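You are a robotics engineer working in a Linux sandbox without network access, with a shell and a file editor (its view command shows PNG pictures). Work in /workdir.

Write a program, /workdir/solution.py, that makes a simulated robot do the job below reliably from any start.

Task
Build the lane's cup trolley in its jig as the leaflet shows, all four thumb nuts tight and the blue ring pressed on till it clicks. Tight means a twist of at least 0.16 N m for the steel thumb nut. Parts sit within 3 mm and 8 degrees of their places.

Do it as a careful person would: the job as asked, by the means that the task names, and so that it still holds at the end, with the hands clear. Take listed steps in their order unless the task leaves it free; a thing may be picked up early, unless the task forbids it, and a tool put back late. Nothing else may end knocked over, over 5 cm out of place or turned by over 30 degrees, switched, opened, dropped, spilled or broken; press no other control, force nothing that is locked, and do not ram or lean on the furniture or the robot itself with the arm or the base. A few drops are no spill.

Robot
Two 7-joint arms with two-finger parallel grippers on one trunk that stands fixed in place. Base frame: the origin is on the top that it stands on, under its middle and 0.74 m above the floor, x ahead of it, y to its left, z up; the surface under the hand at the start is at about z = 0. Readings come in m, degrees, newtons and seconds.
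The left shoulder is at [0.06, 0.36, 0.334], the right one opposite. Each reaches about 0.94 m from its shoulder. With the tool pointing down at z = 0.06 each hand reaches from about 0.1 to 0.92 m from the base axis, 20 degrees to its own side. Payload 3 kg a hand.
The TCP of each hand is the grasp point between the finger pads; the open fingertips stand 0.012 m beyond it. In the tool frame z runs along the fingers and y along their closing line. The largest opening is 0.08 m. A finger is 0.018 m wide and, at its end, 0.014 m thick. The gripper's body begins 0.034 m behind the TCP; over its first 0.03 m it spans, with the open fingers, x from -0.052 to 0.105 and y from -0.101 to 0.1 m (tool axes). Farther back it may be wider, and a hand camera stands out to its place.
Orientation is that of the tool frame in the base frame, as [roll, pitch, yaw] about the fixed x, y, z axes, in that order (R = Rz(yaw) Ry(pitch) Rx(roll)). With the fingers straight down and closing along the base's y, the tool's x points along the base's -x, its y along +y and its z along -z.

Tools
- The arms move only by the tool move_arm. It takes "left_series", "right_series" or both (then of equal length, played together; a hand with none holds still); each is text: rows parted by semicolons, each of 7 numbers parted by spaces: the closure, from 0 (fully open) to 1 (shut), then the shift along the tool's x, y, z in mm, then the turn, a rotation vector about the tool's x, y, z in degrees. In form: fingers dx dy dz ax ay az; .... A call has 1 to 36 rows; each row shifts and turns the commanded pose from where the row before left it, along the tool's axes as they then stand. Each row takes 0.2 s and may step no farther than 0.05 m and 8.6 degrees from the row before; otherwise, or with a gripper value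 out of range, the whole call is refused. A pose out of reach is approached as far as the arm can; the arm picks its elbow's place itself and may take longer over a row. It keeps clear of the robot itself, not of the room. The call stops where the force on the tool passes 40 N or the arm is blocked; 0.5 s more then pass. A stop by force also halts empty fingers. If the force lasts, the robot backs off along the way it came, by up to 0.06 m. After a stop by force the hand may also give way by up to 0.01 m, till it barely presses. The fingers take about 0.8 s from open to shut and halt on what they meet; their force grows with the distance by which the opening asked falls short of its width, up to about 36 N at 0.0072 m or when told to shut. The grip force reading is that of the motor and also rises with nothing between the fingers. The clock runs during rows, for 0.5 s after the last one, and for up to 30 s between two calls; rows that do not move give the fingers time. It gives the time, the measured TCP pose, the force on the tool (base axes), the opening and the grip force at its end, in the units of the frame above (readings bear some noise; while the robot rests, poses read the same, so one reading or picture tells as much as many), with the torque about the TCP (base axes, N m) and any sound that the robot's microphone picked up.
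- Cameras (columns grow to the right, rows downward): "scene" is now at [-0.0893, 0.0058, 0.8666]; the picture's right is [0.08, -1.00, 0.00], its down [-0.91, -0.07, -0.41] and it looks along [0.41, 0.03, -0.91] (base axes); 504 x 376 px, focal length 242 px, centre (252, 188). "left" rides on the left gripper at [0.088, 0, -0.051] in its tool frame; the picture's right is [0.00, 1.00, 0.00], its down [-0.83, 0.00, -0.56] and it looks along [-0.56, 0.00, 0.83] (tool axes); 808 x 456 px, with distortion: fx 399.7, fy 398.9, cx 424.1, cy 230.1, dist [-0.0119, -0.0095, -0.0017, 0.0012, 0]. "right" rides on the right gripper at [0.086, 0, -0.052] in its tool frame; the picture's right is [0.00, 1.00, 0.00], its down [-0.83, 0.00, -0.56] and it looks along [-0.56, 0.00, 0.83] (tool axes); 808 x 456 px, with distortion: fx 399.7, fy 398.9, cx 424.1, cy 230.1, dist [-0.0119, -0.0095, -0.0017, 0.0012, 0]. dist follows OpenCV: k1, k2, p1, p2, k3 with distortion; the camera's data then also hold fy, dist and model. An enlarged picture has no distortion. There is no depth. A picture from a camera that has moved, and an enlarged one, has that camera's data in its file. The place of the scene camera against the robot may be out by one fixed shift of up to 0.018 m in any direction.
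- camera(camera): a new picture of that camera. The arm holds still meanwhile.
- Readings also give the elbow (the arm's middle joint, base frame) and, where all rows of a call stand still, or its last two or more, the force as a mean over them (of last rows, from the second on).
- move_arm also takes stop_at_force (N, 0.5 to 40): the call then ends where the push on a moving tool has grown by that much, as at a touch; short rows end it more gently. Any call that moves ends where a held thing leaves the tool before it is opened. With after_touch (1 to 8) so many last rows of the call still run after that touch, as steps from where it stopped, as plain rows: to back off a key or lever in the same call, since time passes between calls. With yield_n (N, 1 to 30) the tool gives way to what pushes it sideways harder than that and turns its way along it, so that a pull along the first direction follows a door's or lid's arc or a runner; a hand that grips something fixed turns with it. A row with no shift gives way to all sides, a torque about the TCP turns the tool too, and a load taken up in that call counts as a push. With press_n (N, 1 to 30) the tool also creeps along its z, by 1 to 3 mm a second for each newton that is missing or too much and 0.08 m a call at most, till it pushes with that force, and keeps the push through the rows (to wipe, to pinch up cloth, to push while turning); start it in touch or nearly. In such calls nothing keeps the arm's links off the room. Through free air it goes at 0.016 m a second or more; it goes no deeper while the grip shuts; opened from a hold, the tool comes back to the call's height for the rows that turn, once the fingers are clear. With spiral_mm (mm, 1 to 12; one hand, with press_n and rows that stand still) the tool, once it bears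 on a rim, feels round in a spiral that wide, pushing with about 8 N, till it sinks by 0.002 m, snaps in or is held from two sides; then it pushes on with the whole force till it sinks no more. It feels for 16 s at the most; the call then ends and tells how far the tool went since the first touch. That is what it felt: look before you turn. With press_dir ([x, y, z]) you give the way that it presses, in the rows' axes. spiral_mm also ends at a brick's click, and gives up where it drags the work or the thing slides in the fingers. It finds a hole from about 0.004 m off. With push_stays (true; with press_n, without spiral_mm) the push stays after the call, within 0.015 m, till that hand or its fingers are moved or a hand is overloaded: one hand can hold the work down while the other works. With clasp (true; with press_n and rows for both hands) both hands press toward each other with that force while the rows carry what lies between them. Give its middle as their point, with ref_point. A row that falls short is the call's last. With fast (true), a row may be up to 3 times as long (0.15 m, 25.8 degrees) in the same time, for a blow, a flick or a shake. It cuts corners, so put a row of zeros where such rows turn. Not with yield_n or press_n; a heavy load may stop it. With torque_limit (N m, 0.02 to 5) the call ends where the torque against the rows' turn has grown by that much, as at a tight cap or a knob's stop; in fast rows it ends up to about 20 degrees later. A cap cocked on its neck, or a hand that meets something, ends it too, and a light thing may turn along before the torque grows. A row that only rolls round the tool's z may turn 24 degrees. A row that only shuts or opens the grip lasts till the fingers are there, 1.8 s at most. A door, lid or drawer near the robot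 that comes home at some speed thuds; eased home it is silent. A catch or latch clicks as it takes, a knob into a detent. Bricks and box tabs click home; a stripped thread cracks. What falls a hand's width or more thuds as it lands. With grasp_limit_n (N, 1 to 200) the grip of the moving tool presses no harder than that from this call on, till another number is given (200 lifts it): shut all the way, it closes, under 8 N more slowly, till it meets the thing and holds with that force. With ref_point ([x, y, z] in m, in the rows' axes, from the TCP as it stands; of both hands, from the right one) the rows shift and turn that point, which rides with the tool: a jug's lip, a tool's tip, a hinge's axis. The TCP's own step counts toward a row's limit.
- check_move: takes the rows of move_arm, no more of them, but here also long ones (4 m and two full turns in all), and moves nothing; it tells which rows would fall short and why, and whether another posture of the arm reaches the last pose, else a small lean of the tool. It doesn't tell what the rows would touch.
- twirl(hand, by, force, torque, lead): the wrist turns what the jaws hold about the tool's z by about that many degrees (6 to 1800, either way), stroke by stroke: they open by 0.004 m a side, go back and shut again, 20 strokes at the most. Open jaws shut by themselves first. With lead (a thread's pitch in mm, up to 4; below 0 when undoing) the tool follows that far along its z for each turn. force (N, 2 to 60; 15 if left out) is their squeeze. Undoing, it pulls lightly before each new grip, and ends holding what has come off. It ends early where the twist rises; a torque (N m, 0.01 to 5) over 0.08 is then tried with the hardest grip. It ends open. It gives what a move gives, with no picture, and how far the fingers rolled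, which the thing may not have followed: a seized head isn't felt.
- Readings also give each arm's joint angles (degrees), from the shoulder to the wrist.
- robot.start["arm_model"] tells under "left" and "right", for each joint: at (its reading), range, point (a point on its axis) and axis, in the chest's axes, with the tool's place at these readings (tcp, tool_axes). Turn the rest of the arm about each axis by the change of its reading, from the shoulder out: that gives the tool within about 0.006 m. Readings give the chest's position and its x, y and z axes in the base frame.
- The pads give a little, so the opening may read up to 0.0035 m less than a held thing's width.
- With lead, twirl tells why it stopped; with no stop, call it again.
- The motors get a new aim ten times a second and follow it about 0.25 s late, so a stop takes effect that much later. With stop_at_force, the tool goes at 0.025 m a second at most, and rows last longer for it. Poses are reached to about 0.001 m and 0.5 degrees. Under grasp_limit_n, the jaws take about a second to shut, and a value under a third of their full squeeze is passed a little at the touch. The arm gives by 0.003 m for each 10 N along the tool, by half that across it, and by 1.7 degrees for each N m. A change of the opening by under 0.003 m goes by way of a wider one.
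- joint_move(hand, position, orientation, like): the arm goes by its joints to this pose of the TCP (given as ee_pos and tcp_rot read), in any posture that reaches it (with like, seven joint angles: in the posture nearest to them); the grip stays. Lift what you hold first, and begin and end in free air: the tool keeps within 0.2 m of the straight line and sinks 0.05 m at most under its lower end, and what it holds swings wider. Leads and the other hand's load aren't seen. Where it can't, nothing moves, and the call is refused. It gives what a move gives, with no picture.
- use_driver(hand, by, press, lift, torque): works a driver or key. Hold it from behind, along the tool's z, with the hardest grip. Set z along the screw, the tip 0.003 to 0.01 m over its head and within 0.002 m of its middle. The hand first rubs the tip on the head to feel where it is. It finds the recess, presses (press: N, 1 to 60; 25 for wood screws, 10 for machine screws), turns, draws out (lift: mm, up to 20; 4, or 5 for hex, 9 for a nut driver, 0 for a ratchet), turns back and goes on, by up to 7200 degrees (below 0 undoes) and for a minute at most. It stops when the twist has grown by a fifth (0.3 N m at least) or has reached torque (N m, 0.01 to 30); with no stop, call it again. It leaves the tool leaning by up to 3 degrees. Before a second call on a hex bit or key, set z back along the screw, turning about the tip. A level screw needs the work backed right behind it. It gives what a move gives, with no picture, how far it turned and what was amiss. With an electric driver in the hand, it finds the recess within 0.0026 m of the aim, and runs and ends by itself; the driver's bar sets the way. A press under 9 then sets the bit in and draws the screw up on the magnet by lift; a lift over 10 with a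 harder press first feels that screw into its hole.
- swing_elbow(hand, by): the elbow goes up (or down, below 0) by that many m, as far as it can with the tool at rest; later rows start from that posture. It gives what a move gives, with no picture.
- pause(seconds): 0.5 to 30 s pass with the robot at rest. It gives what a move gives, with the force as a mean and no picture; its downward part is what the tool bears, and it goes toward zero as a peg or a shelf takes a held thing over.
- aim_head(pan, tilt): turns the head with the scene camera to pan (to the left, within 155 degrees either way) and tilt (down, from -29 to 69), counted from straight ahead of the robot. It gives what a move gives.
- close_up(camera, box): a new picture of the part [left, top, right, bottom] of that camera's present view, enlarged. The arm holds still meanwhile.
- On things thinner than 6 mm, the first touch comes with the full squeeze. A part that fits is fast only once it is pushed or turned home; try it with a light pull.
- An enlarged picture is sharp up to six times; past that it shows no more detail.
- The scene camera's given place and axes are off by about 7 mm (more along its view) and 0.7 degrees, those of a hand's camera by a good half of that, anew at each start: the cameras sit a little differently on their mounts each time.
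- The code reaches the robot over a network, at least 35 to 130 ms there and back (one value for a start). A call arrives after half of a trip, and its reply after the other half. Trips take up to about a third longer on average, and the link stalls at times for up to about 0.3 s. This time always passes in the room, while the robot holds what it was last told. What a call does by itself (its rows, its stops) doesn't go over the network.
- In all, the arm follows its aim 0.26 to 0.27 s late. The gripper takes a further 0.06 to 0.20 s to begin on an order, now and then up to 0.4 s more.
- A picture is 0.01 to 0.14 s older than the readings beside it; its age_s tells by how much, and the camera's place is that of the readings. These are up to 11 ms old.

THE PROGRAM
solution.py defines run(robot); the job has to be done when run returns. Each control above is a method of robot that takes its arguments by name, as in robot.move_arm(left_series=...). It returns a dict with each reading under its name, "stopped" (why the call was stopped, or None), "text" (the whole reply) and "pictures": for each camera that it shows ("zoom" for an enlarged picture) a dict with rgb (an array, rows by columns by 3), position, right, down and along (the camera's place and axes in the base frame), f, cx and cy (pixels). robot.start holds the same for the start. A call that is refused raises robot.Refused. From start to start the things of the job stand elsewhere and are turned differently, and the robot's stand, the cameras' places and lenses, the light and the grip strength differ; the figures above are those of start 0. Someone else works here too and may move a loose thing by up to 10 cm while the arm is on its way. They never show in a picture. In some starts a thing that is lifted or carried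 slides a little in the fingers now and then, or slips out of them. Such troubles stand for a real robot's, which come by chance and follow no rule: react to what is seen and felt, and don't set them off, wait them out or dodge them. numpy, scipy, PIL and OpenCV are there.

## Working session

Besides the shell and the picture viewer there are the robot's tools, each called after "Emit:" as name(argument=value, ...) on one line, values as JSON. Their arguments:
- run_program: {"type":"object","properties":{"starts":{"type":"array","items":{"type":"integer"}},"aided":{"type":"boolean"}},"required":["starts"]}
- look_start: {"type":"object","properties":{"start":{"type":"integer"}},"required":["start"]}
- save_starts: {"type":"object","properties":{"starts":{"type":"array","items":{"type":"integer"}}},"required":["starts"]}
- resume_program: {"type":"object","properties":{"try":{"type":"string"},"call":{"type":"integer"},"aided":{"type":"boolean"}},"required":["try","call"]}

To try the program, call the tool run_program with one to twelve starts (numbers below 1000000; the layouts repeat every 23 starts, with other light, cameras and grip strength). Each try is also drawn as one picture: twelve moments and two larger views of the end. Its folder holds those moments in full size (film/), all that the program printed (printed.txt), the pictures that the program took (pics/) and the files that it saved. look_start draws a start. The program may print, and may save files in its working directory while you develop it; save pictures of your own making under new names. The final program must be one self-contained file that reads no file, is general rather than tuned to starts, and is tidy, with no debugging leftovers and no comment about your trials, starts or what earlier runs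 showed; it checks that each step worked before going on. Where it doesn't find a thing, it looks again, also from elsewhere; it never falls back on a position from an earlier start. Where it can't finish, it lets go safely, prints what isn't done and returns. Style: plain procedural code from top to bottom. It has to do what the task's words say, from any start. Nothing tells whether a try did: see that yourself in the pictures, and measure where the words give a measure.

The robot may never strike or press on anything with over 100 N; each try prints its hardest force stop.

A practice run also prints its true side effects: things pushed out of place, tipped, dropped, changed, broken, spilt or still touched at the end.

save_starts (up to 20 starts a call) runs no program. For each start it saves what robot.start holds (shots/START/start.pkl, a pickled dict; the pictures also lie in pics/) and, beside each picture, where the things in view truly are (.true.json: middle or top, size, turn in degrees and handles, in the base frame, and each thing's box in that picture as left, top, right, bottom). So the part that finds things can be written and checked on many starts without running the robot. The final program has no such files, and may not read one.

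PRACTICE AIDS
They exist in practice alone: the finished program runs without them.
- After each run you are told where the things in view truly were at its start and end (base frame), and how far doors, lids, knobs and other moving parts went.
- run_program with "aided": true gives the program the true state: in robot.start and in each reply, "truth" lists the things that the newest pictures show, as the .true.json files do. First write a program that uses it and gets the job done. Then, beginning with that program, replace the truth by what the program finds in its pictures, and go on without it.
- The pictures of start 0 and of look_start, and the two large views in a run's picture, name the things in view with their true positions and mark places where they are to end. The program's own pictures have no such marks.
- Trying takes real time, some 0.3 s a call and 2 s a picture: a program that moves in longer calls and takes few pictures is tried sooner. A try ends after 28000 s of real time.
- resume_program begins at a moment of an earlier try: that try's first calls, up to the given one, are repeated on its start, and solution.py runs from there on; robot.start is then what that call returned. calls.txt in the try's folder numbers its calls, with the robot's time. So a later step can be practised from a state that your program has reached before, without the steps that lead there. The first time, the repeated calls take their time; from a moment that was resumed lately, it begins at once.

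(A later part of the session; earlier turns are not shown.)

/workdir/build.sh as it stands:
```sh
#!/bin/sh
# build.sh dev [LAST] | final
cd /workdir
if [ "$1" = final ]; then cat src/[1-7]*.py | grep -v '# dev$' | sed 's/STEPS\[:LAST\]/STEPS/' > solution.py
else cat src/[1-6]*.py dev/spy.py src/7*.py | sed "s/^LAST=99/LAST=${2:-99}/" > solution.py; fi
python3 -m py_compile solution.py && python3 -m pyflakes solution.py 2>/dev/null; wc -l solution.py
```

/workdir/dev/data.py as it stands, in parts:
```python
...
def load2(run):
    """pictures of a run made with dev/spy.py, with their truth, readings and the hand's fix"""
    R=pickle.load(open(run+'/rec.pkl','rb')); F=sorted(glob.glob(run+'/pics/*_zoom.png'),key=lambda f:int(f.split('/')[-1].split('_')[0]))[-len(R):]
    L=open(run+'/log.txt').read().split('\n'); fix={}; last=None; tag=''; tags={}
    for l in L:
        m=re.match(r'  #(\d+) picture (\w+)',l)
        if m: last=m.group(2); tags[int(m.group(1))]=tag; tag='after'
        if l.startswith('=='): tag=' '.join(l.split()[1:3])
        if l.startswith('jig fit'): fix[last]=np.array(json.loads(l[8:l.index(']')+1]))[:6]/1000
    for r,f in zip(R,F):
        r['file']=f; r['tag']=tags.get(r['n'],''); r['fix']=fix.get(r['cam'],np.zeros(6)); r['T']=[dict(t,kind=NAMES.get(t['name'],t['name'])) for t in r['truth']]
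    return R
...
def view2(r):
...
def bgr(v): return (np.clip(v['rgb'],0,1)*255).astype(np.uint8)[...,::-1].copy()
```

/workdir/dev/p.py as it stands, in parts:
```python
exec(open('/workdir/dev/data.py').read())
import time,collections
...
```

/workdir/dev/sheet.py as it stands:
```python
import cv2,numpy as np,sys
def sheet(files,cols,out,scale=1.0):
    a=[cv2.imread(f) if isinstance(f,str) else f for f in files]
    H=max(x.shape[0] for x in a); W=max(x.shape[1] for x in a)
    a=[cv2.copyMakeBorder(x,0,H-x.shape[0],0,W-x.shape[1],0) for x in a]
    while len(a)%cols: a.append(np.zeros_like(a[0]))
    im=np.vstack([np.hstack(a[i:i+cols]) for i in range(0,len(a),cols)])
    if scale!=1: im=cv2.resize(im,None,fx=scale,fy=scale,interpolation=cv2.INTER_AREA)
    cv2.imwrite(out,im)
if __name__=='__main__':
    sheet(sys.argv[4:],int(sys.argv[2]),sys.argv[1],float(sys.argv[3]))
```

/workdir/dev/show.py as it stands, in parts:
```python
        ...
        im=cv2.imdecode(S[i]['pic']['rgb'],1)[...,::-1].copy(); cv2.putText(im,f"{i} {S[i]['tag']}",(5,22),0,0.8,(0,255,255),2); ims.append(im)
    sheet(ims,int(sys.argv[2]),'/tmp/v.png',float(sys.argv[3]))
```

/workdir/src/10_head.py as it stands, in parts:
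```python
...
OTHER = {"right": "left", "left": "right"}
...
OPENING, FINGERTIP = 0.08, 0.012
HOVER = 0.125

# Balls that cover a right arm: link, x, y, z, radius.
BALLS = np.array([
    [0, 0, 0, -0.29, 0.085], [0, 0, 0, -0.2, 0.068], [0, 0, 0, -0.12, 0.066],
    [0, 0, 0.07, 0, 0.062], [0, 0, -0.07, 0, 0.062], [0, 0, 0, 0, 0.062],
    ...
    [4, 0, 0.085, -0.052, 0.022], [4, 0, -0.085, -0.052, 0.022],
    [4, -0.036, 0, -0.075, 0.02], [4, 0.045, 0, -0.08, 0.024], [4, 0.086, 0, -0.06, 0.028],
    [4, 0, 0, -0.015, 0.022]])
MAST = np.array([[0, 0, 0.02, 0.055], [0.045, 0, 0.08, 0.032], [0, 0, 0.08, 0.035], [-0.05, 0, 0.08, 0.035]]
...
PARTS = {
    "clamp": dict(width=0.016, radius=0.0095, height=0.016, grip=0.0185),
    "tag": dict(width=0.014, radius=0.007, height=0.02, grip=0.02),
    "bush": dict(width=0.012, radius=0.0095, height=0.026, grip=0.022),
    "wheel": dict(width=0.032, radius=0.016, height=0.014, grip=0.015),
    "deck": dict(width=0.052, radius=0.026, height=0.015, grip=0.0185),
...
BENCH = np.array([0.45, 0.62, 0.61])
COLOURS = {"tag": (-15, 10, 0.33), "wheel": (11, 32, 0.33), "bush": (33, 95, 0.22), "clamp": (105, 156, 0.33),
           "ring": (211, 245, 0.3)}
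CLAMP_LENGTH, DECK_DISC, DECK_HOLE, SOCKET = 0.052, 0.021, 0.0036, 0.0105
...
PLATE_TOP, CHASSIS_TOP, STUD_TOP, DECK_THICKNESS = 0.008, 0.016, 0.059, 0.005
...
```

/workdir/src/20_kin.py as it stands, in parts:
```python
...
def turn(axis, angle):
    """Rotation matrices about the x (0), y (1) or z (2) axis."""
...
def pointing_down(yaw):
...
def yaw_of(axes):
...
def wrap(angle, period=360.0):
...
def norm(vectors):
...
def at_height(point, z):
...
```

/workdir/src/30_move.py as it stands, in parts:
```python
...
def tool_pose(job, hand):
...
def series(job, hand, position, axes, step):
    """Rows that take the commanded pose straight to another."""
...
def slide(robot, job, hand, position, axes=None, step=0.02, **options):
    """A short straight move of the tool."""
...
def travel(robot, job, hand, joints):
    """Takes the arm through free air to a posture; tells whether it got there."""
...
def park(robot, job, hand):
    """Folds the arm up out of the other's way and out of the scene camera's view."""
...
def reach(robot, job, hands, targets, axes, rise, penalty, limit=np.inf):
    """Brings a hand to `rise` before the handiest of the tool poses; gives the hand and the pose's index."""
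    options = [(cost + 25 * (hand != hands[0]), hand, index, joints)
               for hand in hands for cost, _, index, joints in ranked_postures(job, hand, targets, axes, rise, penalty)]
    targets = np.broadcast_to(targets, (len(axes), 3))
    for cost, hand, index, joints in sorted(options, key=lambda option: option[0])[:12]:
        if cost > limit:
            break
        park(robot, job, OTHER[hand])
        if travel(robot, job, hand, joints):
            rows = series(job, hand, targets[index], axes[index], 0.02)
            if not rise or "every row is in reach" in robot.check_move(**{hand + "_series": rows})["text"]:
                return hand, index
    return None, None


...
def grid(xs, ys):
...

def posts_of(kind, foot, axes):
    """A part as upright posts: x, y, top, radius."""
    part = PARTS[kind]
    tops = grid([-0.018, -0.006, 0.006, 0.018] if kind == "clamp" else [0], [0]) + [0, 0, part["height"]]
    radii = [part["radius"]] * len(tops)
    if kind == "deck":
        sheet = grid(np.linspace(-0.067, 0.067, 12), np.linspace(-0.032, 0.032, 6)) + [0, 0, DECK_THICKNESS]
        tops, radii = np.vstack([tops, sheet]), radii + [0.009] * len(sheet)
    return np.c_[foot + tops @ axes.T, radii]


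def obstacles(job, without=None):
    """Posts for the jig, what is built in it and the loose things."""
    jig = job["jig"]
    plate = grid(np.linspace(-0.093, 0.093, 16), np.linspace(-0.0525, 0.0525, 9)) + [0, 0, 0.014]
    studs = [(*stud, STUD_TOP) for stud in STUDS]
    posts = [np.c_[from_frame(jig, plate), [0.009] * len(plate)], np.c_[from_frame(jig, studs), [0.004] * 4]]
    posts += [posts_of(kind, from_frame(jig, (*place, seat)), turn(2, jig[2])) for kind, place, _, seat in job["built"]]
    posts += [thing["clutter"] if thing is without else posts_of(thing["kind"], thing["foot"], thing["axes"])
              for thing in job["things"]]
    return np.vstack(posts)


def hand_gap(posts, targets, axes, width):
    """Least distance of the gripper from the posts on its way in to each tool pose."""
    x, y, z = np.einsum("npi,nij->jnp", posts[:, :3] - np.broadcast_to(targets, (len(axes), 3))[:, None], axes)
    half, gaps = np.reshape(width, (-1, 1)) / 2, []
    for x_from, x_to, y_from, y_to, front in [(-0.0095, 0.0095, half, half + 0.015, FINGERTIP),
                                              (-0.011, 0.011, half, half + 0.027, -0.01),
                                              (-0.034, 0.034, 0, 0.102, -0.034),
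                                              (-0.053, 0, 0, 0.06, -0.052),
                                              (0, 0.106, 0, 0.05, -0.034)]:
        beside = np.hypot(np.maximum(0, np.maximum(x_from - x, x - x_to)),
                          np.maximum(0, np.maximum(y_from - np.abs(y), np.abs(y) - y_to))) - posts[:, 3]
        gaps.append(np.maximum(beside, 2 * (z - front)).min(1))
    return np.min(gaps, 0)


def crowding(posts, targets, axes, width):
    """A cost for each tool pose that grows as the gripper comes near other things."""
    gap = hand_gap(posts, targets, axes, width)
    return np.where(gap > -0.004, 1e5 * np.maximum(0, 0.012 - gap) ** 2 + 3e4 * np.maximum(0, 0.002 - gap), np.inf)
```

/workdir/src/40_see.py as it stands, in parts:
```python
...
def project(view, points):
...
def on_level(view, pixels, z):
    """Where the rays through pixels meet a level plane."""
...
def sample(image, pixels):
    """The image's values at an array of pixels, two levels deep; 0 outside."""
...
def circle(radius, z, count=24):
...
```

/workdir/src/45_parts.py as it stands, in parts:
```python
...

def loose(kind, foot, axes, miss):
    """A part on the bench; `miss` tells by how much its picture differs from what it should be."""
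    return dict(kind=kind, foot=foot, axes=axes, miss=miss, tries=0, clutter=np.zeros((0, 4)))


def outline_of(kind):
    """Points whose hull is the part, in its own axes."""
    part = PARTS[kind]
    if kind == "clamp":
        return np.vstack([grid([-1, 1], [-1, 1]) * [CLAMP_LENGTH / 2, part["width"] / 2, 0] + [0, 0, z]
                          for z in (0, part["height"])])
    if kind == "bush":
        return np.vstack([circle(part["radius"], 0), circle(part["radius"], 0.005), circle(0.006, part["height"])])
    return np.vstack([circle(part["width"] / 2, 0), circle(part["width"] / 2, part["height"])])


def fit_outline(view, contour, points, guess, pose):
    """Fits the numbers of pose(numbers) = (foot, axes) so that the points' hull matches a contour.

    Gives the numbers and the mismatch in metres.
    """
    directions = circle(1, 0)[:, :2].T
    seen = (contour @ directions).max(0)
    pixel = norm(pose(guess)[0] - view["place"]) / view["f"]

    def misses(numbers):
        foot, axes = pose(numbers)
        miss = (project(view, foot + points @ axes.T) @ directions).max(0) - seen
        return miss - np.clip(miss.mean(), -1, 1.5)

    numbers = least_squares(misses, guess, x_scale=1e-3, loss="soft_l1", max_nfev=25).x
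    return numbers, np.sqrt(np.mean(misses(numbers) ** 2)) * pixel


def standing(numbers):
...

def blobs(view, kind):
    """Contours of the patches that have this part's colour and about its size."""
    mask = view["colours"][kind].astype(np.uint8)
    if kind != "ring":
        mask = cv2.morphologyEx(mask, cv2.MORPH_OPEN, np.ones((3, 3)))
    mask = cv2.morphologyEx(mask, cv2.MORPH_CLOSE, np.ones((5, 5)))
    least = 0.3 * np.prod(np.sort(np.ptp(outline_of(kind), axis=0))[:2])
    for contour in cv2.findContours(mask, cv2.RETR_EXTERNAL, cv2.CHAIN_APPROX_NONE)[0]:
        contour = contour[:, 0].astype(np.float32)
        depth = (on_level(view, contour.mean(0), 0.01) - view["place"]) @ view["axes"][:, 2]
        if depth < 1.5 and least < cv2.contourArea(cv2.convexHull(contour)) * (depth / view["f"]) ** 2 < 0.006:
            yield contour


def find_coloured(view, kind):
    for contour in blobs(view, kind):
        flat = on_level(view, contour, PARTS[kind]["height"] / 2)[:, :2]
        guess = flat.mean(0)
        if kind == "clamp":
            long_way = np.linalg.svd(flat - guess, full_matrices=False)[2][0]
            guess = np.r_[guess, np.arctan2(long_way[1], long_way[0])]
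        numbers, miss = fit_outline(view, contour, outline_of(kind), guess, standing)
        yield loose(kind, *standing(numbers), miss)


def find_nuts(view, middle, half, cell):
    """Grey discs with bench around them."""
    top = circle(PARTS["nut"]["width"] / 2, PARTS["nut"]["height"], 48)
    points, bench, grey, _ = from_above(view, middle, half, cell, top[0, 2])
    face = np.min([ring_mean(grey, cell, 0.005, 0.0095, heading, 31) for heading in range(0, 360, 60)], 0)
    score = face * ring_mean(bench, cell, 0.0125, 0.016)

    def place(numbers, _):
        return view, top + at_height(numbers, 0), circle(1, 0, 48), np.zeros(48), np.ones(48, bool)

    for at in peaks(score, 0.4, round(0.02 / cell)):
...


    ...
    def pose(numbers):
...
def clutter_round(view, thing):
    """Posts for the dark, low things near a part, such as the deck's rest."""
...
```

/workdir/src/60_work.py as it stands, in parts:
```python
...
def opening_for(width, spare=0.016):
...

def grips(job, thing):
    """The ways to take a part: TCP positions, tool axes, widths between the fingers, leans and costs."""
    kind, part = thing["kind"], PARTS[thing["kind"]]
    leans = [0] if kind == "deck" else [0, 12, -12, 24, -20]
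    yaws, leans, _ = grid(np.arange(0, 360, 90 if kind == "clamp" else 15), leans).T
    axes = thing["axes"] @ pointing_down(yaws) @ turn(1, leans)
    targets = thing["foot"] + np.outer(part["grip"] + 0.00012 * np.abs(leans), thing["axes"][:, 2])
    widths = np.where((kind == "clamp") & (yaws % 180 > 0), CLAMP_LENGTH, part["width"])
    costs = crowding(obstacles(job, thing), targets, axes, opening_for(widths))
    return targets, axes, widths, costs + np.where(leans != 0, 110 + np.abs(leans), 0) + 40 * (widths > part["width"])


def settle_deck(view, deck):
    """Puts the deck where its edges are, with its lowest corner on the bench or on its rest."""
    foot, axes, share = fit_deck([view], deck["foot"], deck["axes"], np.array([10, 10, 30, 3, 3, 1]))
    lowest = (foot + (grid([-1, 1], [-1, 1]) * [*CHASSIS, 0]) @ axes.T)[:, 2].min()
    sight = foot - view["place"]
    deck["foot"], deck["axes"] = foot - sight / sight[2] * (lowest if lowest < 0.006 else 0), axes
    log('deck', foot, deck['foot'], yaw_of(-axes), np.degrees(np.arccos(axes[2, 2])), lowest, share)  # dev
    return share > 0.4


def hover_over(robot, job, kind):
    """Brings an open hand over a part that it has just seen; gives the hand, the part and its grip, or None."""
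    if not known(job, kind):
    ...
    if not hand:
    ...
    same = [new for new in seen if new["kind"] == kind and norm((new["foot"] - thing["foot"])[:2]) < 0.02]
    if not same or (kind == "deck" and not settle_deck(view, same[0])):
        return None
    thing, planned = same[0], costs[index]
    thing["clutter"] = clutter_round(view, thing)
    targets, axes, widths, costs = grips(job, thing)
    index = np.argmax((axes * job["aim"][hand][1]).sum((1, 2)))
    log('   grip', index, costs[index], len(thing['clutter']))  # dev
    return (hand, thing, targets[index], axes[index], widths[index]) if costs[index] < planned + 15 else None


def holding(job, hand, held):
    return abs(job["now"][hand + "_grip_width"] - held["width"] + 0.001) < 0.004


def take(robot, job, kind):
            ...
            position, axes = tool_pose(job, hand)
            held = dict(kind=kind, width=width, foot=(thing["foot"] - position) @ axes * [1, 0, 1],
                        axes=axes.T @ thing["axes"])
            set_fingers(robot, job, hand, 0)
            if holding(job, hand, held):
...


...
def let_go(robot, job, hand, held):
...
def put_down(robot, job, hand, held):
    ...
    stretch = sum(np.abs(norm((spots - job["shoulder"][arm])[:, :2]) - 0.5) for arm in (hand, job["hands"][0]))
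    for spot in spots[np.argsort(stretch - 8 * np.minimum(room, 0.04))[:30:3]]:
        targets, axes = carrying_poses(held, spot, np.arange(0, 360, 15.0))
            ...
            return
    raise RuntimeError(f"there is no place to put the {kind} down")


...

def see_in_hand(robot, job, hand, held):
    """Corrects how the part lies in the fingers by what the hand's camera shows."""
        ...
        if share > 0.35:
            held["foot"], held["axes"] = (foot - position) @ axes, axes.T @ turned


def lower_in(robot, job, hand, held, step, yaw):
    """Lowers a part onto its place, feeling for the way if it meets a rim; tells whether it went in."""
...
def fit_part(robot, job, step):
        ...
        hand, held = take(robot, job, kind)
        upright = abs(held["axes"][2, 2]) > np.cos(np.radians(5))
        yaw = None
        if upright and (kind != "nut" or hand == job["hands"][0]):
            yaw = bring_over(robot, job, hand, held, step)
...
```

```bash
cd /workdir
python3 - <<'E'
p='src/10_head.py'; s=open(p).read()
s=s.replace("    [0, 0, 0, -0.29, 0.085], [0, 0, 0, -0.2, 0.068], [0, 0, 0, -0.12, 0.066],","    [0, 0, 0, -0.285, 0.104], [0, 0, 0, -0.225, 0.104], [0, 0, 0, -0.12, 0.066],")
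s=s.replace("[4, -0.036, 0, -0.075, 0.02], [4, 0.045, 0, -0.08, 0.024], [4, 0.086, 0, -0.06, 0.028],\n    [4, 0, 0, -0.015, 0.022]])","[4, -0.034, 0, -0.066, 0.019], [4, 0.045, 0, -0.08, 0.024], [4, 0.082, 0, -0.06, 0.024],\n    [4, 0, 0, -0.002, 0.014]])")
s=s.replace("HOVER = 0.125\n","HOVER = 0.125\n\n# How far the hand can lean at the bench, toward its camera (below 0) and away from it.\nLEANS = (0, 12, -12, 24, -21, -30, 45, 55)\n")
open(p,'w').write(s)

p='src/30_move.py'; s=open(p).read()
s=s.replace('''    targets = np.broadcast_to(targets, (len(axes), 3))
    for cost, hand, index, joints in sorted(options, key=lambda option: option[0])[:12]:
        if cost > limit:
            break
        park(robot, job, OTHER[hand])
        if travel(robot, job, hand, joints):
            rows = series(job, hand, targets[index], axes[index], 0.02)
            if not rise or "every row is in reach" in robot.check_move(**{hand + "_series": rows})["text"]:
                return hand, index
    return None, None
''','''    targets, failed = np.broadcast_to(targets, (len(axes), 3)), []
    for cost, hand, index, joints in sorted(options, key=lambda option: option[0]):
        if cost > limit or len(failed) > 10:
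            break
        if any(hand == tried and np.trace(axes[index].T @ near) > 2.85 for tried, near in failed):
            continue
        park(robot, job, OTHER[hand])
        if travel(robot, job, hand, joints):
            rows = series(job, hand, targets[index], axes[index], 0.02)
            if not rise or "every row is in reach" in robot.check_move(**{hand + "_series": rows})["text"]:
                return hand, index
        failed.append((hand, axes[index]))
    return None, None
''')
a=s.index('def posts_of'); b=s.index('def obstacles')
s=s[:a]+'''def posts_of(kind, foot, axes):
    """A part as upright posts: x, y, top, radius."""
    part = PARTS[kind]
    if kind == "deck":
        sheet = grid(np.linspace(-0.067, 0.067, 12), np.linspace(-0.032, 0.032, 6)) + [0, 0, DECK_THICKNESS]
        return np.c_[foot + np.vstack([[0, 0, part["height"]], sheet]) @ axes.T, [part["radius"]] + [0.009] * len(sheet)]
    middles = foot + (grid(np.linspace(-0.018, 0.018, 4) if kind == "clamp" else [0], [0]) + middle_of(kind)) @ axes.T
    radius = part["radius"] if axes[2, 2] > 0.9 else np.hypot(part["radius"], part["height"] / 2)
    top = (foot + outline_of(kind) @ axes.T)[:, 2].max()
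    return np.array([(x, y, top, radius) for x, y, _ in middles])


'''+s[b:]
a=s.index('def hand_gap'); b=s.index('def crowding')
s=s[:a]+'''def hand_gap(posts, targets, axes, width):
    """Least distance of the gripper from the posts on its way down to each tool pose."""
    targets = np.broadcast_to(targets, (len(axes), 3))
    posts = np.vstack([posts * [1, 1, share, 1] for share in (1, 0.5)])
    x, y, z = np.einsum("npi,nij->jnp", posts[:, :3] - targets[:, None], axes)
    half, gaps = np.reshape(width, (-1, 1)) / 2, []
    for x_from, x_to, y_from, y_to, front in [(-0.0095, 0.0095, half, half + 0.015, FINGERTIP),
                                              (-0.011, 0.011, half, half + 0.027, -0.01),
                                              (-0.034, 0.034, 0, 0.102, -0.034),
                                              (-0.053, 0, 0, 0.06, -0.047),
                                              (0, 0.075, 0, 0.05, -0.034),
                                              (0, 0.106, 0, 0.05, -0.045)]:
        beside = np.hypot(np.maximum(0, np.maximum(x_from - x, x - x_to)),
                          np.maximum(0, np.maximum(y_from - np.abs(y), np.abs(y) - y_to))) - posts[:, 3]
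        gaps.append(np.maximum(beside, 2 * (z - front - posts[:, 3] * np.abs(axes[:, 2, :1]))).min(1))
    return np.min(gaps, 0)


def lowest_tcp(axes):
    """How high over the bench the TCP must stay with the hand leaning like this."""
    corners = np.array([[0.009, 0, FINGERTIP], [-0.009, 0, FINGERTIP], [-0.053, 0, -0.047], [0.106, 0, -0.045]])
    return 0.0015 - (axes[..., 2, :] @ corners.T).min(-1)


'''+s[b:]
open(p,'w').write(s)

p='src/45_parts.py'; s=open(p).read()
s=s.replace('''def loose(kind, foot, axes, miss):''','''def loose(kind, foot, axes, miss, contour=None):''').replace("miss=miss, tries=0,","miss=miss, contour=contour, tries=0,")
s=s.replace("yield loose(kind, *standing(numbers), miss)","yield loose(kind, *standing(numbers), miss, contour)")
s=s.replace('''def outline_of''','''def middle_of(kind):
    return np.array([0, 0, PARTS[kind]["height"] / 2])


def centre_of(thing):
    return thing["foot"] + thing["axes"] @ middle_of(thing["kind"])


def outline_of''')
s=s.replace('''def fit_outline(view, contour, points, guess, pose):''','''def fit_outline(view, contour, points, guess, pose, prior=0):''')
s=s.replace('''        miss = (project(view, foot + points @ axes.T) @ directions).max(0) - seen
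''','''        pixels = np.clip(project(view, foot + points @ axes.T), 0, view["value"].shape[::-1])
        miss = (pixels @ directions).max(0) - seen
''')
s=s.replace('''    numbers = least_squares(misses, guess, x_scale=1e-3, loss="soft_l1", max_nfev=25).x
''','''    numbers = least_squares(lambda x: np.r_[misses(x), (x - guess) * prior], guess, x_scale="jac", loss="soft_l1",
                            max_nfev=25).x
''')
s=s.replace('''def find_nuts''','''def holes_on_top(view, clamp):
    """Whether the clamp shows its two holes in its upper face."""
    top = circle(0.0015, PARTS["clamp"]["height"], 12)
    spots = np.array([top + [x, 0, 0] for x in (-0.016, 0.016, -0.006, 0.006)])
    shades = sample(view["value"], project(view, clamp["foot"] + spots @ clamp["axes"].T)).mean(1)
    log('   holes', shades)  # dev
    return shades[:2].mean() < 0.75 * shades[2:].mean()


def settle_coloured(view, thing):
    """Lays a part on its side if that matches its picture better."""
    kind, points = thing["kind"], outline_of(thing["kind"])
    tipped = turn(0, 90) if kind == "clamp" else turn(1, 99.5 if kind == "bush" else 90)

    def lying(numbers):
        axes = turn(2, np.degrees(numbers[2])) @ tipped
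        return at_height(numbers[:2] - (axes @ middle_of(kind))[:2], -(points @ axes[2]).min()), axes

    numbers, miss = min((fit_outline(view, thing["contour"], points, np.r_[thing["foot"][:2], heading], lying)
                         for heading in np.radians(np.arange(0, 360, 45))), key=lambda fit: fit[1])
    log('   standing', thing['miss'] * 1000, 'lying', miss * 1000, np.degrees(numbers[2]))  # dev
    if not holes_on_top(view, thing) if kind == "clamp" else miss < 0.75 * thing["miss"]:
        thing["foot"], thing["axes"] = lying(numbers)
        thing["miss"] = miss


def find_nuts''')
open(p,'w').write(s)
E
cat > /tmp/a.py <<'E'
exec(open('/workdir/dev/data.py').read())
import collections
out=[]
log=lambda *a: out.append(a)
res=collections.defaultdict(list)
for run in sorted(glob.glob('runs/022_*')):
    for r in load2(run):
        k=r['tag'][6:]
        if r['tag'].startswith('hover') and k in COLOURS:
            v=view2(r); p=tool_pose(r,r['cam'])[0]
            th=min(find_coloured(v,k),key=lambda t:norm(t['foot']-p)); out.clear(); settle_coloured(v,th)
            T=min([t for t in r['T'] if t['kind']==k],key=lambda t:norm(t['centre']-p))
            res[k,T['tilt']].append((round(out[0][1],2),round(out[0][3],2))+((round(wrap(out[0][4]-T['yaw'],90)),) if T['tilt'] else ())+((out[1][1].round(2).tolist(),) if k=='clamp' else ()))
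for k,v in res.items(): print(k,re.sub(r'np.float\d+|(?<=\.\d\d)\d+','',str(v)))
E
python3 /tmp/a.py
```

```text
('clamp', 0) [((2.7), (2.77), [0.10, 0.05, 0.20, 0.23]), ((0.47), (0.45), [0.15, 0.10, 0.27, 0.21]), ((0.66), (0.63), [0.10, 0.05, 0.20, 0.20]), ((0.41), (0.39), [0.05, 0.05, 0.20, 0.20]), ((0.56), (0.53), [0.09, 0.05, 0.21, 0.18]), ((0.46), (0.44), [0.05, 0.05, 0.20, 0.20]), ((0.51), (0.49), [0.07, 0.03, 0.20, 0.18]), ((0.36), (0.34), [0.17, 0.12, 0.20, 0.20])]
('tag', 0) [((0.2), (1.03)), ((0.2), (1.34)), ((0.3), (1.32)), ((0.23), (1.27))]
('bush', 0) [((0.68), (1.13)), ((0.46), (1.48)), ((0.43), (1.34)), ((0.54), (2.01)), ((0.56), (1.17)), ((0.72), (1.48)), ((0.55), (1.44)), ((0.63), (1.51)), ((0.63), (1.78)), ((0.53), (1.35)), ((0.49), (1.58))]
('wheel', 0) [((0.51), (1.38)), ((0.36), (1.5)), ((0.29), (1.5)), ((0.3), (1.62)), ((0.38), (1.49)), ((0.36), (1.52)), ((0.46), (1.42)), ((0.37), (1.45)), ((0.47), (1.31)), ((0.3), (1.41)), ((0.33), (1.41)), ((0.32), (1.39)), ((0.33), (1.4)), ((0.31), (1.42)), ((0.34), (1.43))]
('tag', 90) [((0.69), (0.19), -1), ((0.53), (0.17), 0), ((0.54), (0.15), 0), ((0.52), (0.15), -1), ((0.51), (0.15), -1), ((0.5), (0.14), -1)]
```

```bash
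cd /workdir; python3 - <<'E'
p='src/45_parts.py'; s=open(p).read()
s=s.replace('''    top = circle(0.0015, PARTS["clamp"]["height"], 12)
    spots = np.array([top + [x, 0, 0] for x in (-0.016, 0.016, -0.006, 0.006)])
    shades = sample(view["value"], project(view, clamp["foot"] + spots @ clamp["axes"].T)).mean(1)
''','''    top = np.vstack([circle(radius, PARTS["clamp"]["height"], 12) for radius in (0.001, 0.0025)])
    spots = np.array([top + [x, 0, 0] for x in (-0.016, 0.016, -0.006, 0.006)])
    shades = np.percentile(sample(view["value"], project(view, clamp["foot"] + spots @ clamp["axes"].T)), 15, axis=1)
''')
open(p,'w').write(s)

p='src/60_work.py'; s=open(p).read()
a=s.index('def grips'); b=s.index('def settle_deck')
s=s[:a]+'''def grips(job, thing):
    """The ways to take a part: TCP positions, tool axes, widths between the fingers and costs.

    A part on its side is best taken with the hand leaning far over, so that leaning the other way stands it up.
    """
    kind, part, up = thing["kind"], PARTS[thing["kind"]], thing["axes"][:, 2]
    if up[2] > 0.7:
        yaws, leans, _ = grid(np.arange(0, 360, 90 if kind == "clamp" else 15), [0] if kind == "deck" else LEANS).T
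        axes = thing["axes"] @ pointing_down(yaws) @ turn(1, leans)
        targets = np.tile(thing["foot"] + part["grip"] * up, (len(axes), 1))
        widths = np.where((kind == "clamp") & (yaws % 180 > 0), CLAMP_LENGTH, part["width"])
        costs = np.where(leans != 0, 110 + np.abs(leans), 0) + 40 * (widths > part["width"])
    else:
        yaws, leans, _ = grid([180, 0], LEANS).T
        axes = pointing_down(np.degrees(np.arctan2(up[1], up[0])) + yaws) @ turn(1, leans)
        either_way = kind in ("tag", "wheel", "clamp")
        targets = centre_of(thing) + np.outer(np.where((yaws == 0) & either_way, -0.004, 0.004), up)
        widths = np.full(len(axes), CLAMP_LENGTH if kind == "clamp" else part["width"])
        costs = np.minimum(4 * (leans + 30), 140 + np.abs(leans) / 5) + 150 * ((yaws == 0) & (not either_way))
    targets[:, 2] = np.maximum(targets[:, 2], lowest_tcp(axes))
    return targets, axes, widths, costs + crowding(obstacles(job, thing), targets, axes, opening_for(widths))


'''+s[b:]
s=s.replace('''    if not same or (kind == "deck" and not settle_deck(view, same[0])):
        return None
    thing, planned = same[0], costs[index]
    thing["clutter"] = clutter_round(view, thing)
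    targets, axes, widths, costs = grips(job, thing)
    index = np.argmax((axes * job["aim"][hand][1]).sum((1, 2)))
    log('   grip', index, costs[index], len(thing['clutter']))  # dev
    return (hand, thing, targets[index], axes[index], widths[index]) if costs[index] < planned + 15 else None
''','''    if not same or (kind == "deck" and not settle_deck(view, same[0])):
        return None
    thing, planned, width = same[0], costs[index], widths[index]
    if kind in COLOURS:
        settle_coloured(view, thing)
    thing["clutter"] = clutter_round(view, thing)
    targets, axes, widths, costs = grips(job, thing)
    likeness = (axes * job["aim"][hand][1]).sum((1, 2))
    index = likeness.argmax()
    log('   grip', index, costs[index], likeness[index], len(thing['clutter']))  # dev
    if likeness[index] > 2.95 and widths[index] == width and costs[index] < planned + 15:
        return hand, thing, targets[index], axes[index], width
    return None
''')
s=s.replace('''            held = dict(kind=kind, width=width, foot=(thing["foot"] - position) @ axes * [1, 0, 1],
                        axes=axes.T @ thing["axes"])
''','''            held = in_fingers(thing, position, axes, width)
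''')
s=s.replace('''def holding(''','''def in_fingers(thing, position, axes, width):
    """How a part lies in the tool's axes once the fingers have centred it."""
    kind, turned = thing["kind"], axes.T @ thing["axes"]
    if kind in ("tag", "wheel", "clamp") and thing["axes"][2, 2] < 0.7 and turned[0, 2] < 0:
        turned = turned @ turn(0, 180)
    centre = (centre_of(thing) - position) @ axes * [1, 0, 1]
    return dict(kind=kind, width=width, foot=centre - turned @ middle_of(kind), axes=turned)


def lean_of(held):
    """The hand's lean at which the held part is upright."""
    return wrap(np.degrees(np.arctan2(held["axes"][0, 2], -held["axes"][2, 2])) - 60) + 60


def holding(''')
a=s.index('    for spot in spots[np.argsort'); b=s.index('    raise RuntimeError(f"there is no place')
s=s[:a]+'''    axes = pointing_down(np.arange(0, 360, 15.0)) @ turn(1, np.clip(lean_of(held), -30, 52))
    points = (held["foot"] + outline_of(kind) @ held["axes"].T) @ axes[0, 2]
    for spot in spots[np.argsort(stretch - 8 * np.minimum(room, 0.04))[:30:3]]:
        targets = spot - axes @ centre_of(held)
        targets[:, 2] = max(-points.min(), lowest_tcp(axes[0]) - 0.0015)
        costs = crowding(posts, targets, axes, opening_for(held["width"]))
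        _, index = reach(robot, job, [hand], targets, axes, HOVER - targets[0, 2], costs, 150)
        log('== put down', spot, index, lean_of(held))  # dev
        if index is not None:
            slide(robot, job, hand, targets[index] + [0, 0, 0.015])
            slide(robot, job, hand, targets[index] - [0, 0, 0.001], step=0.003, stop_at_force=4)
            let_go(robot, job, hand, held)
            job["things"].append(loose(kind, spot, turn(2, yaw_of(-axes[index] @ held["axes"])), 0.0))
            job["last seen"] = spot
            return
'''+s[b:]
s=s.replace('''        upright = abs(held["axes"][2, 2]) > np.cos(np.radians(5))
        yaw = None
        if upright and''','''        yaw = None
        if abs(lean_of(held)) < 5 and''')
s=s.replace('''            held["foot"], held["axes"] = (foot - position) @ axes, axes.T @ turned
''','''            held["foot"], held["axes"] = (foot - position) @ axes, axes.T @ turned
    elif held["kind"] in COLOURS:  # dev
        fit_held(view, held, position, axes)  # dev
''')
s=s.replace('''def see_in_hand''','''def fit_held(view, held, position, axes):
    kind = held["kind"]

    def pose(numbers):
        tipped = turn(1, np.degrees(numbers[3])) @ held["axes"]
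        return position + axes @ (centre_of(held) + numbers[:3] - tipped @ middle_of(kind)), axes @ tipped

    middle = project(view, position + axes @ centre_of(held))
    contours = [contour for contour in patches(view, kind)
                if cv2.pointPolygonTest(cv2.convexHull(contour), middle.tolist(), False) > 0]
    for contour in contours[:1]:
        numbers, miss = fit_outline(view, contour, outline_of(kind), np.zeros(4), pose, np.array([300, 300, 300, 5]))
        log('   in hand', kind, (numbers[:3] * 1000).round(1), round(np.degrees(numbers[3]), 1), round(miss * 1000, 2))  # dev


def see_in_hand''')
open(p,'w').write(s)

p='src/45_parts.py'; s=open(p).read()
a=s.index('def blobs'); b=s.index('def find_coloured')
s=s[:a]+'''def patches(view, kind):
    """Contours of the patches that have this part's colour."""
    mask = view["colours"][kind].astype(np.uint8)
    if kind != "ring":
        mask = cv2.morphologyEx(mask, cv2.MORPH_OPEN, np.ones((3, 3)))
    mask = cv2.morphologyEx(mask, cv2.MORPH_CLOSE, np.ones((5, 5)))
    contours = cv2.findContours(mask, cv2.RETR_EXTERNAL, cv2.CHAIN_APPROX_NONE)[0]
    return [contour[:, 0].astype(np.float32) for contour in contours]


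'''+s[b:]
s=s.replace('''    for contour in blobs(view, kind):
        flat = on_level(view, contour, PARTS[kind]["height"] / 2)[:, :2]
''','''    """Patches of a part's colour and of about its size."""
    least = 0.3 * np.prod(np.sort(np.ptp(outline_of(kind), axis=0))[:2])
    for contour in patches(view, kind):
        depth = (on_level(view, contour.mean(0), 0.01) - view["place"]) @ view["axes"][:, 2]
        if depth > 1.5 or not least < cv2.contourArea(cv2.convexHull(contour)) * (depth / view["f"]) ** 2 < 0.006:
            continue
        flat = on_level(view, contour, PARTS[kind]["height"] / 2)[:, :2]
''')
open(p,'w').write(s)
E
cat > /tmp/a.py <<'E'
exec(open('/workdir/dev/data.py').read())
log=print
ims=[]
for run in sorted(glob.glob('runs/022_*')):
    H=[json.loads(l[8:]) for l in open(run+'/log.txt') if l.startswith('   held')]
    for r in load2(run):
        k=r['tag'][5:]
        if r['tag']=='hover clamp' and run[-1]=='0':
            v=view2(r); im=bgr(v)
            for c in patches(v,'clamp'): cv2.polylines(im,[c.astype(np.int32)],True,(0,0,255),1)
            ims.append(im[120:,254:594])
        if r['tag'].startswith('over') and k in COLOURS and run[-1] in '06':
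            v=view2(r); p,a=tool_pose(r,r['cam'])
            held=dict(kind=k,foot=np.array([0,0,PARTS[k]['grip']]),axes=pointing_down(0).T)
            fit_held(v,held,p,a)
            im=bgr(v)
            for c in patches(v,k): cv2.polylines(im,[c.astype(np.int32)],True,(0,0,255),1)
            if run[-1]=='0': ims.append(im[120:,254:594])
sheet(ims,4,'/tmp/v.png',0.9)
E
python3 /tmp/a.py
```

```text
   in hand clamp [ 0.9 -0.6  7.1] 28.1 0.74
   in hand tag [-3.3 -0.3  0.7] -2.2 0.45
   in hand bush [ 1.  -0.8 -1.4] 6.1 0.17
   in hand bush [ 0.8 -0.5 -1.3] 4.0 0.11
   in hand bush [15.6  1.1 -8.7] 11.8 2.64
   in hand bush [-1.9  1.   1.2] 2.1 1.45
   in hand wheel [-6.4  2.1  4.1] 2.4 0.42
   in hand wheel [-1.2 -0.6 -1.3] 7.0 0.85
   in hand wheel [ 9.7 -0.7 -2.5] -22.8 2.57
   in hand wheel [-6.1 -0.2  4. ] 3.1 0.45
   in hand clamp [1.7 0.8 7.5] 26.9 0.59
   in hand tag [-5.   1.2  2.8] 0.4 0.26
   in hand bush [ 1.7  1.5 -0.5] 0.6 0.16
   in hand bush [-19.9   0.4   8.7] -7.9 0.69
   in hand bush [14.6 -2.6 -7.7] 4.4 3.42
   in hand bush [ 20.8  -2.2 -11.1] 6.1 2.92
   in hand wheel [-5.4  0.3  2.7] 3.1 0.35
   in hand wheel [-6.   0.2  3.4] 3.1 0.47
   in hand wheel [12.1 -1.6 -2.5] -27.3 2.85
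   in hand wheel [-7.6  1.   3.9] 3.3 0.47
```

View /tmp/v.png

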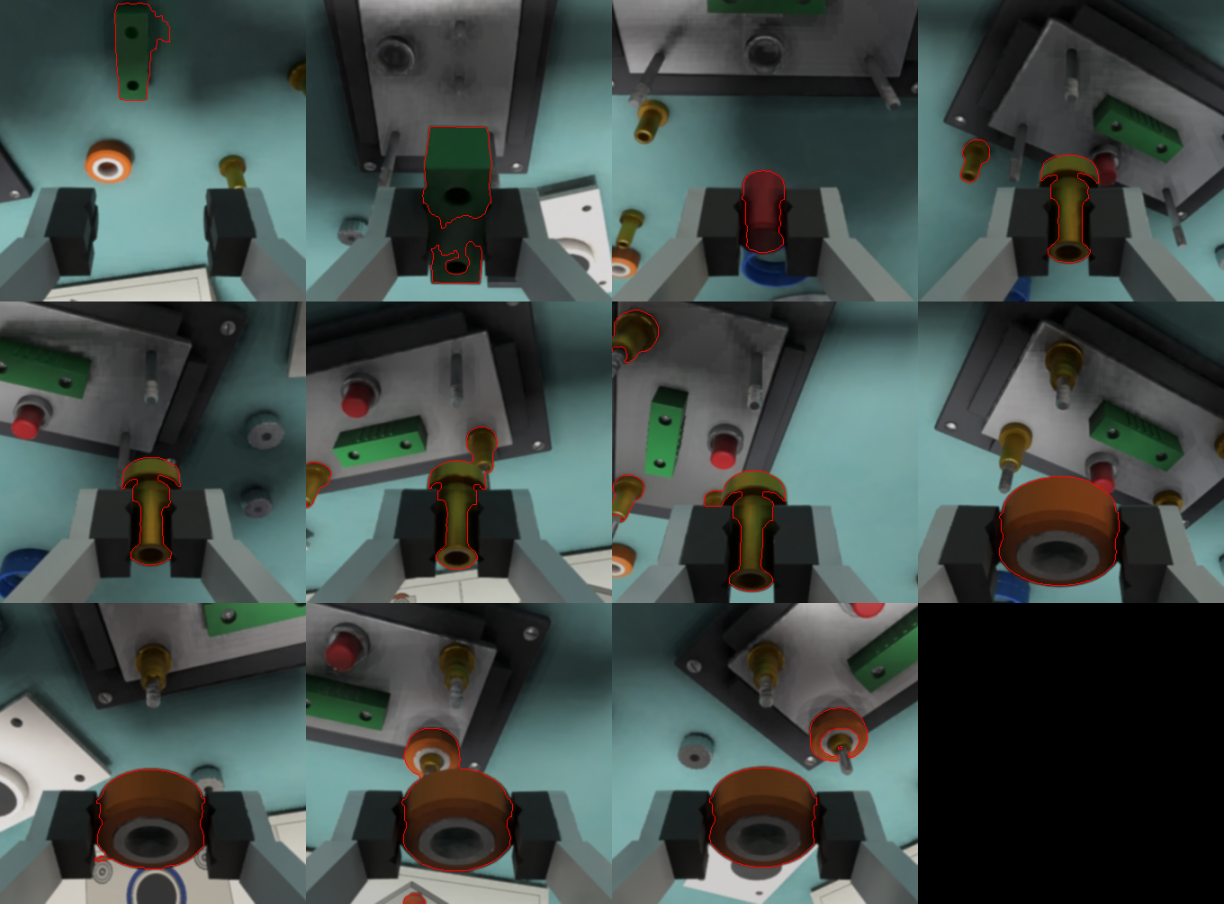

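```bash
cd /workdir; python3 - <<'E'
p='src/60_work.py'; s=open(p).read()
a=s.index('def fit_held'); b=s.index('def see_in_hand')
open('dev/fit_held.py','w').write(s[a:b])
s=s[:a]+s[b:]
s=s.replace('''    elif held["kind"] in COLOURS:  # dev
        fit_held(view, held, position, axes)  # dev
''','''    log('   expect', position + axes @ centre_of(held))  # dev
''')
open(p,'w').write(s)
E
sed -i 's/"clamp": (105, 156, 0.33)/"clamp": (105, 150, 0.33)/' src/10_head.py; python3 dev/p.py | grep -e runs -e clamp | cut -c1-330; ./build.sh dev
```

```text
runs/020_start1 2.2 [('d', 5, 0.0), ('n', 1, 0.0), ('n', 4, 0.3), ('w', 3, 0.4), ('b', 3, 0.4), ('w', 3, 0.5), ('b', 2, 0.6), ('w', 5, 0.6), ('b', 3, 0.7), ('w', 4, 0.7), ('r', 6, 0.7), ('b', 2, 0.8), ('c', 4, 0.9), ('n', 9, 0.9), ('n', 6, 1.0), ('t', 4, 1.2)]
   clamp [-1.  -0.2] 0.41  | []
runs/020_start15 2.4 [('d', 4, 0.0), ('n', 6, 0.2), ('n', 2, 0.4), ('n', 2, 0.5), ('w', 3, 0.5), ('t', 10, 0.5), ('w', 7, 0.5), ('b', 8, 0.5), ('b', 4, 0.5), ('n', 1, 0.5), ('w', 9, 0.6), ('w', 6, 0.6), ('r', 4, 0.6), ('c', 10, 0.7), ('b', 3, 0.7), ('b', 4, 1.7)]
   clamp [-0.4  0.8] 0.34  | []
runs/020_start3 1.9 [('d', 1, 0.0), ('n', 1, 0.0), ('n', 1, 0.1), ('b', 1, 0.3), ('b', 1, 0.4), ('t', 1, 0.4), ('b', 2, 0.5), ('w', 0, 0.5), ('b', 1, 0.5), ('w', 2, 0.5), ('w', 1, 0.5), ('w', 3, 0.5), ('r', 2, 0.7), ('n', 1, 0.9), ('n', 1, 0.9), ('c', 4, 1.0)]
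   clamp [0.  0.6] 0.57  | [('w', 3, 0.8, 215)]
runs/020_start4 1.9 [('d', 2, 0.0), ('n', 5, 0.1), ('n', 5, 0.3), ('c', 5, 0.5), ('n', 4, 0.5), ('t', 5, 0.5), ('b', 5, 0.6), ('w', 6, 0.6), ('n', 5, 0.6), ('w', 5, 0.7), ('r', 6, 0.7), ('w', 2, 0.7), ('w', 3, 1.0), ('b', 5, 1.1), ('b', 4, 1.2), ('b', 5, 1.2)]
   clamp [0.5 0.2] 0.44  | [('n', 1, 2.1, 225)]
1348 solution.py
```

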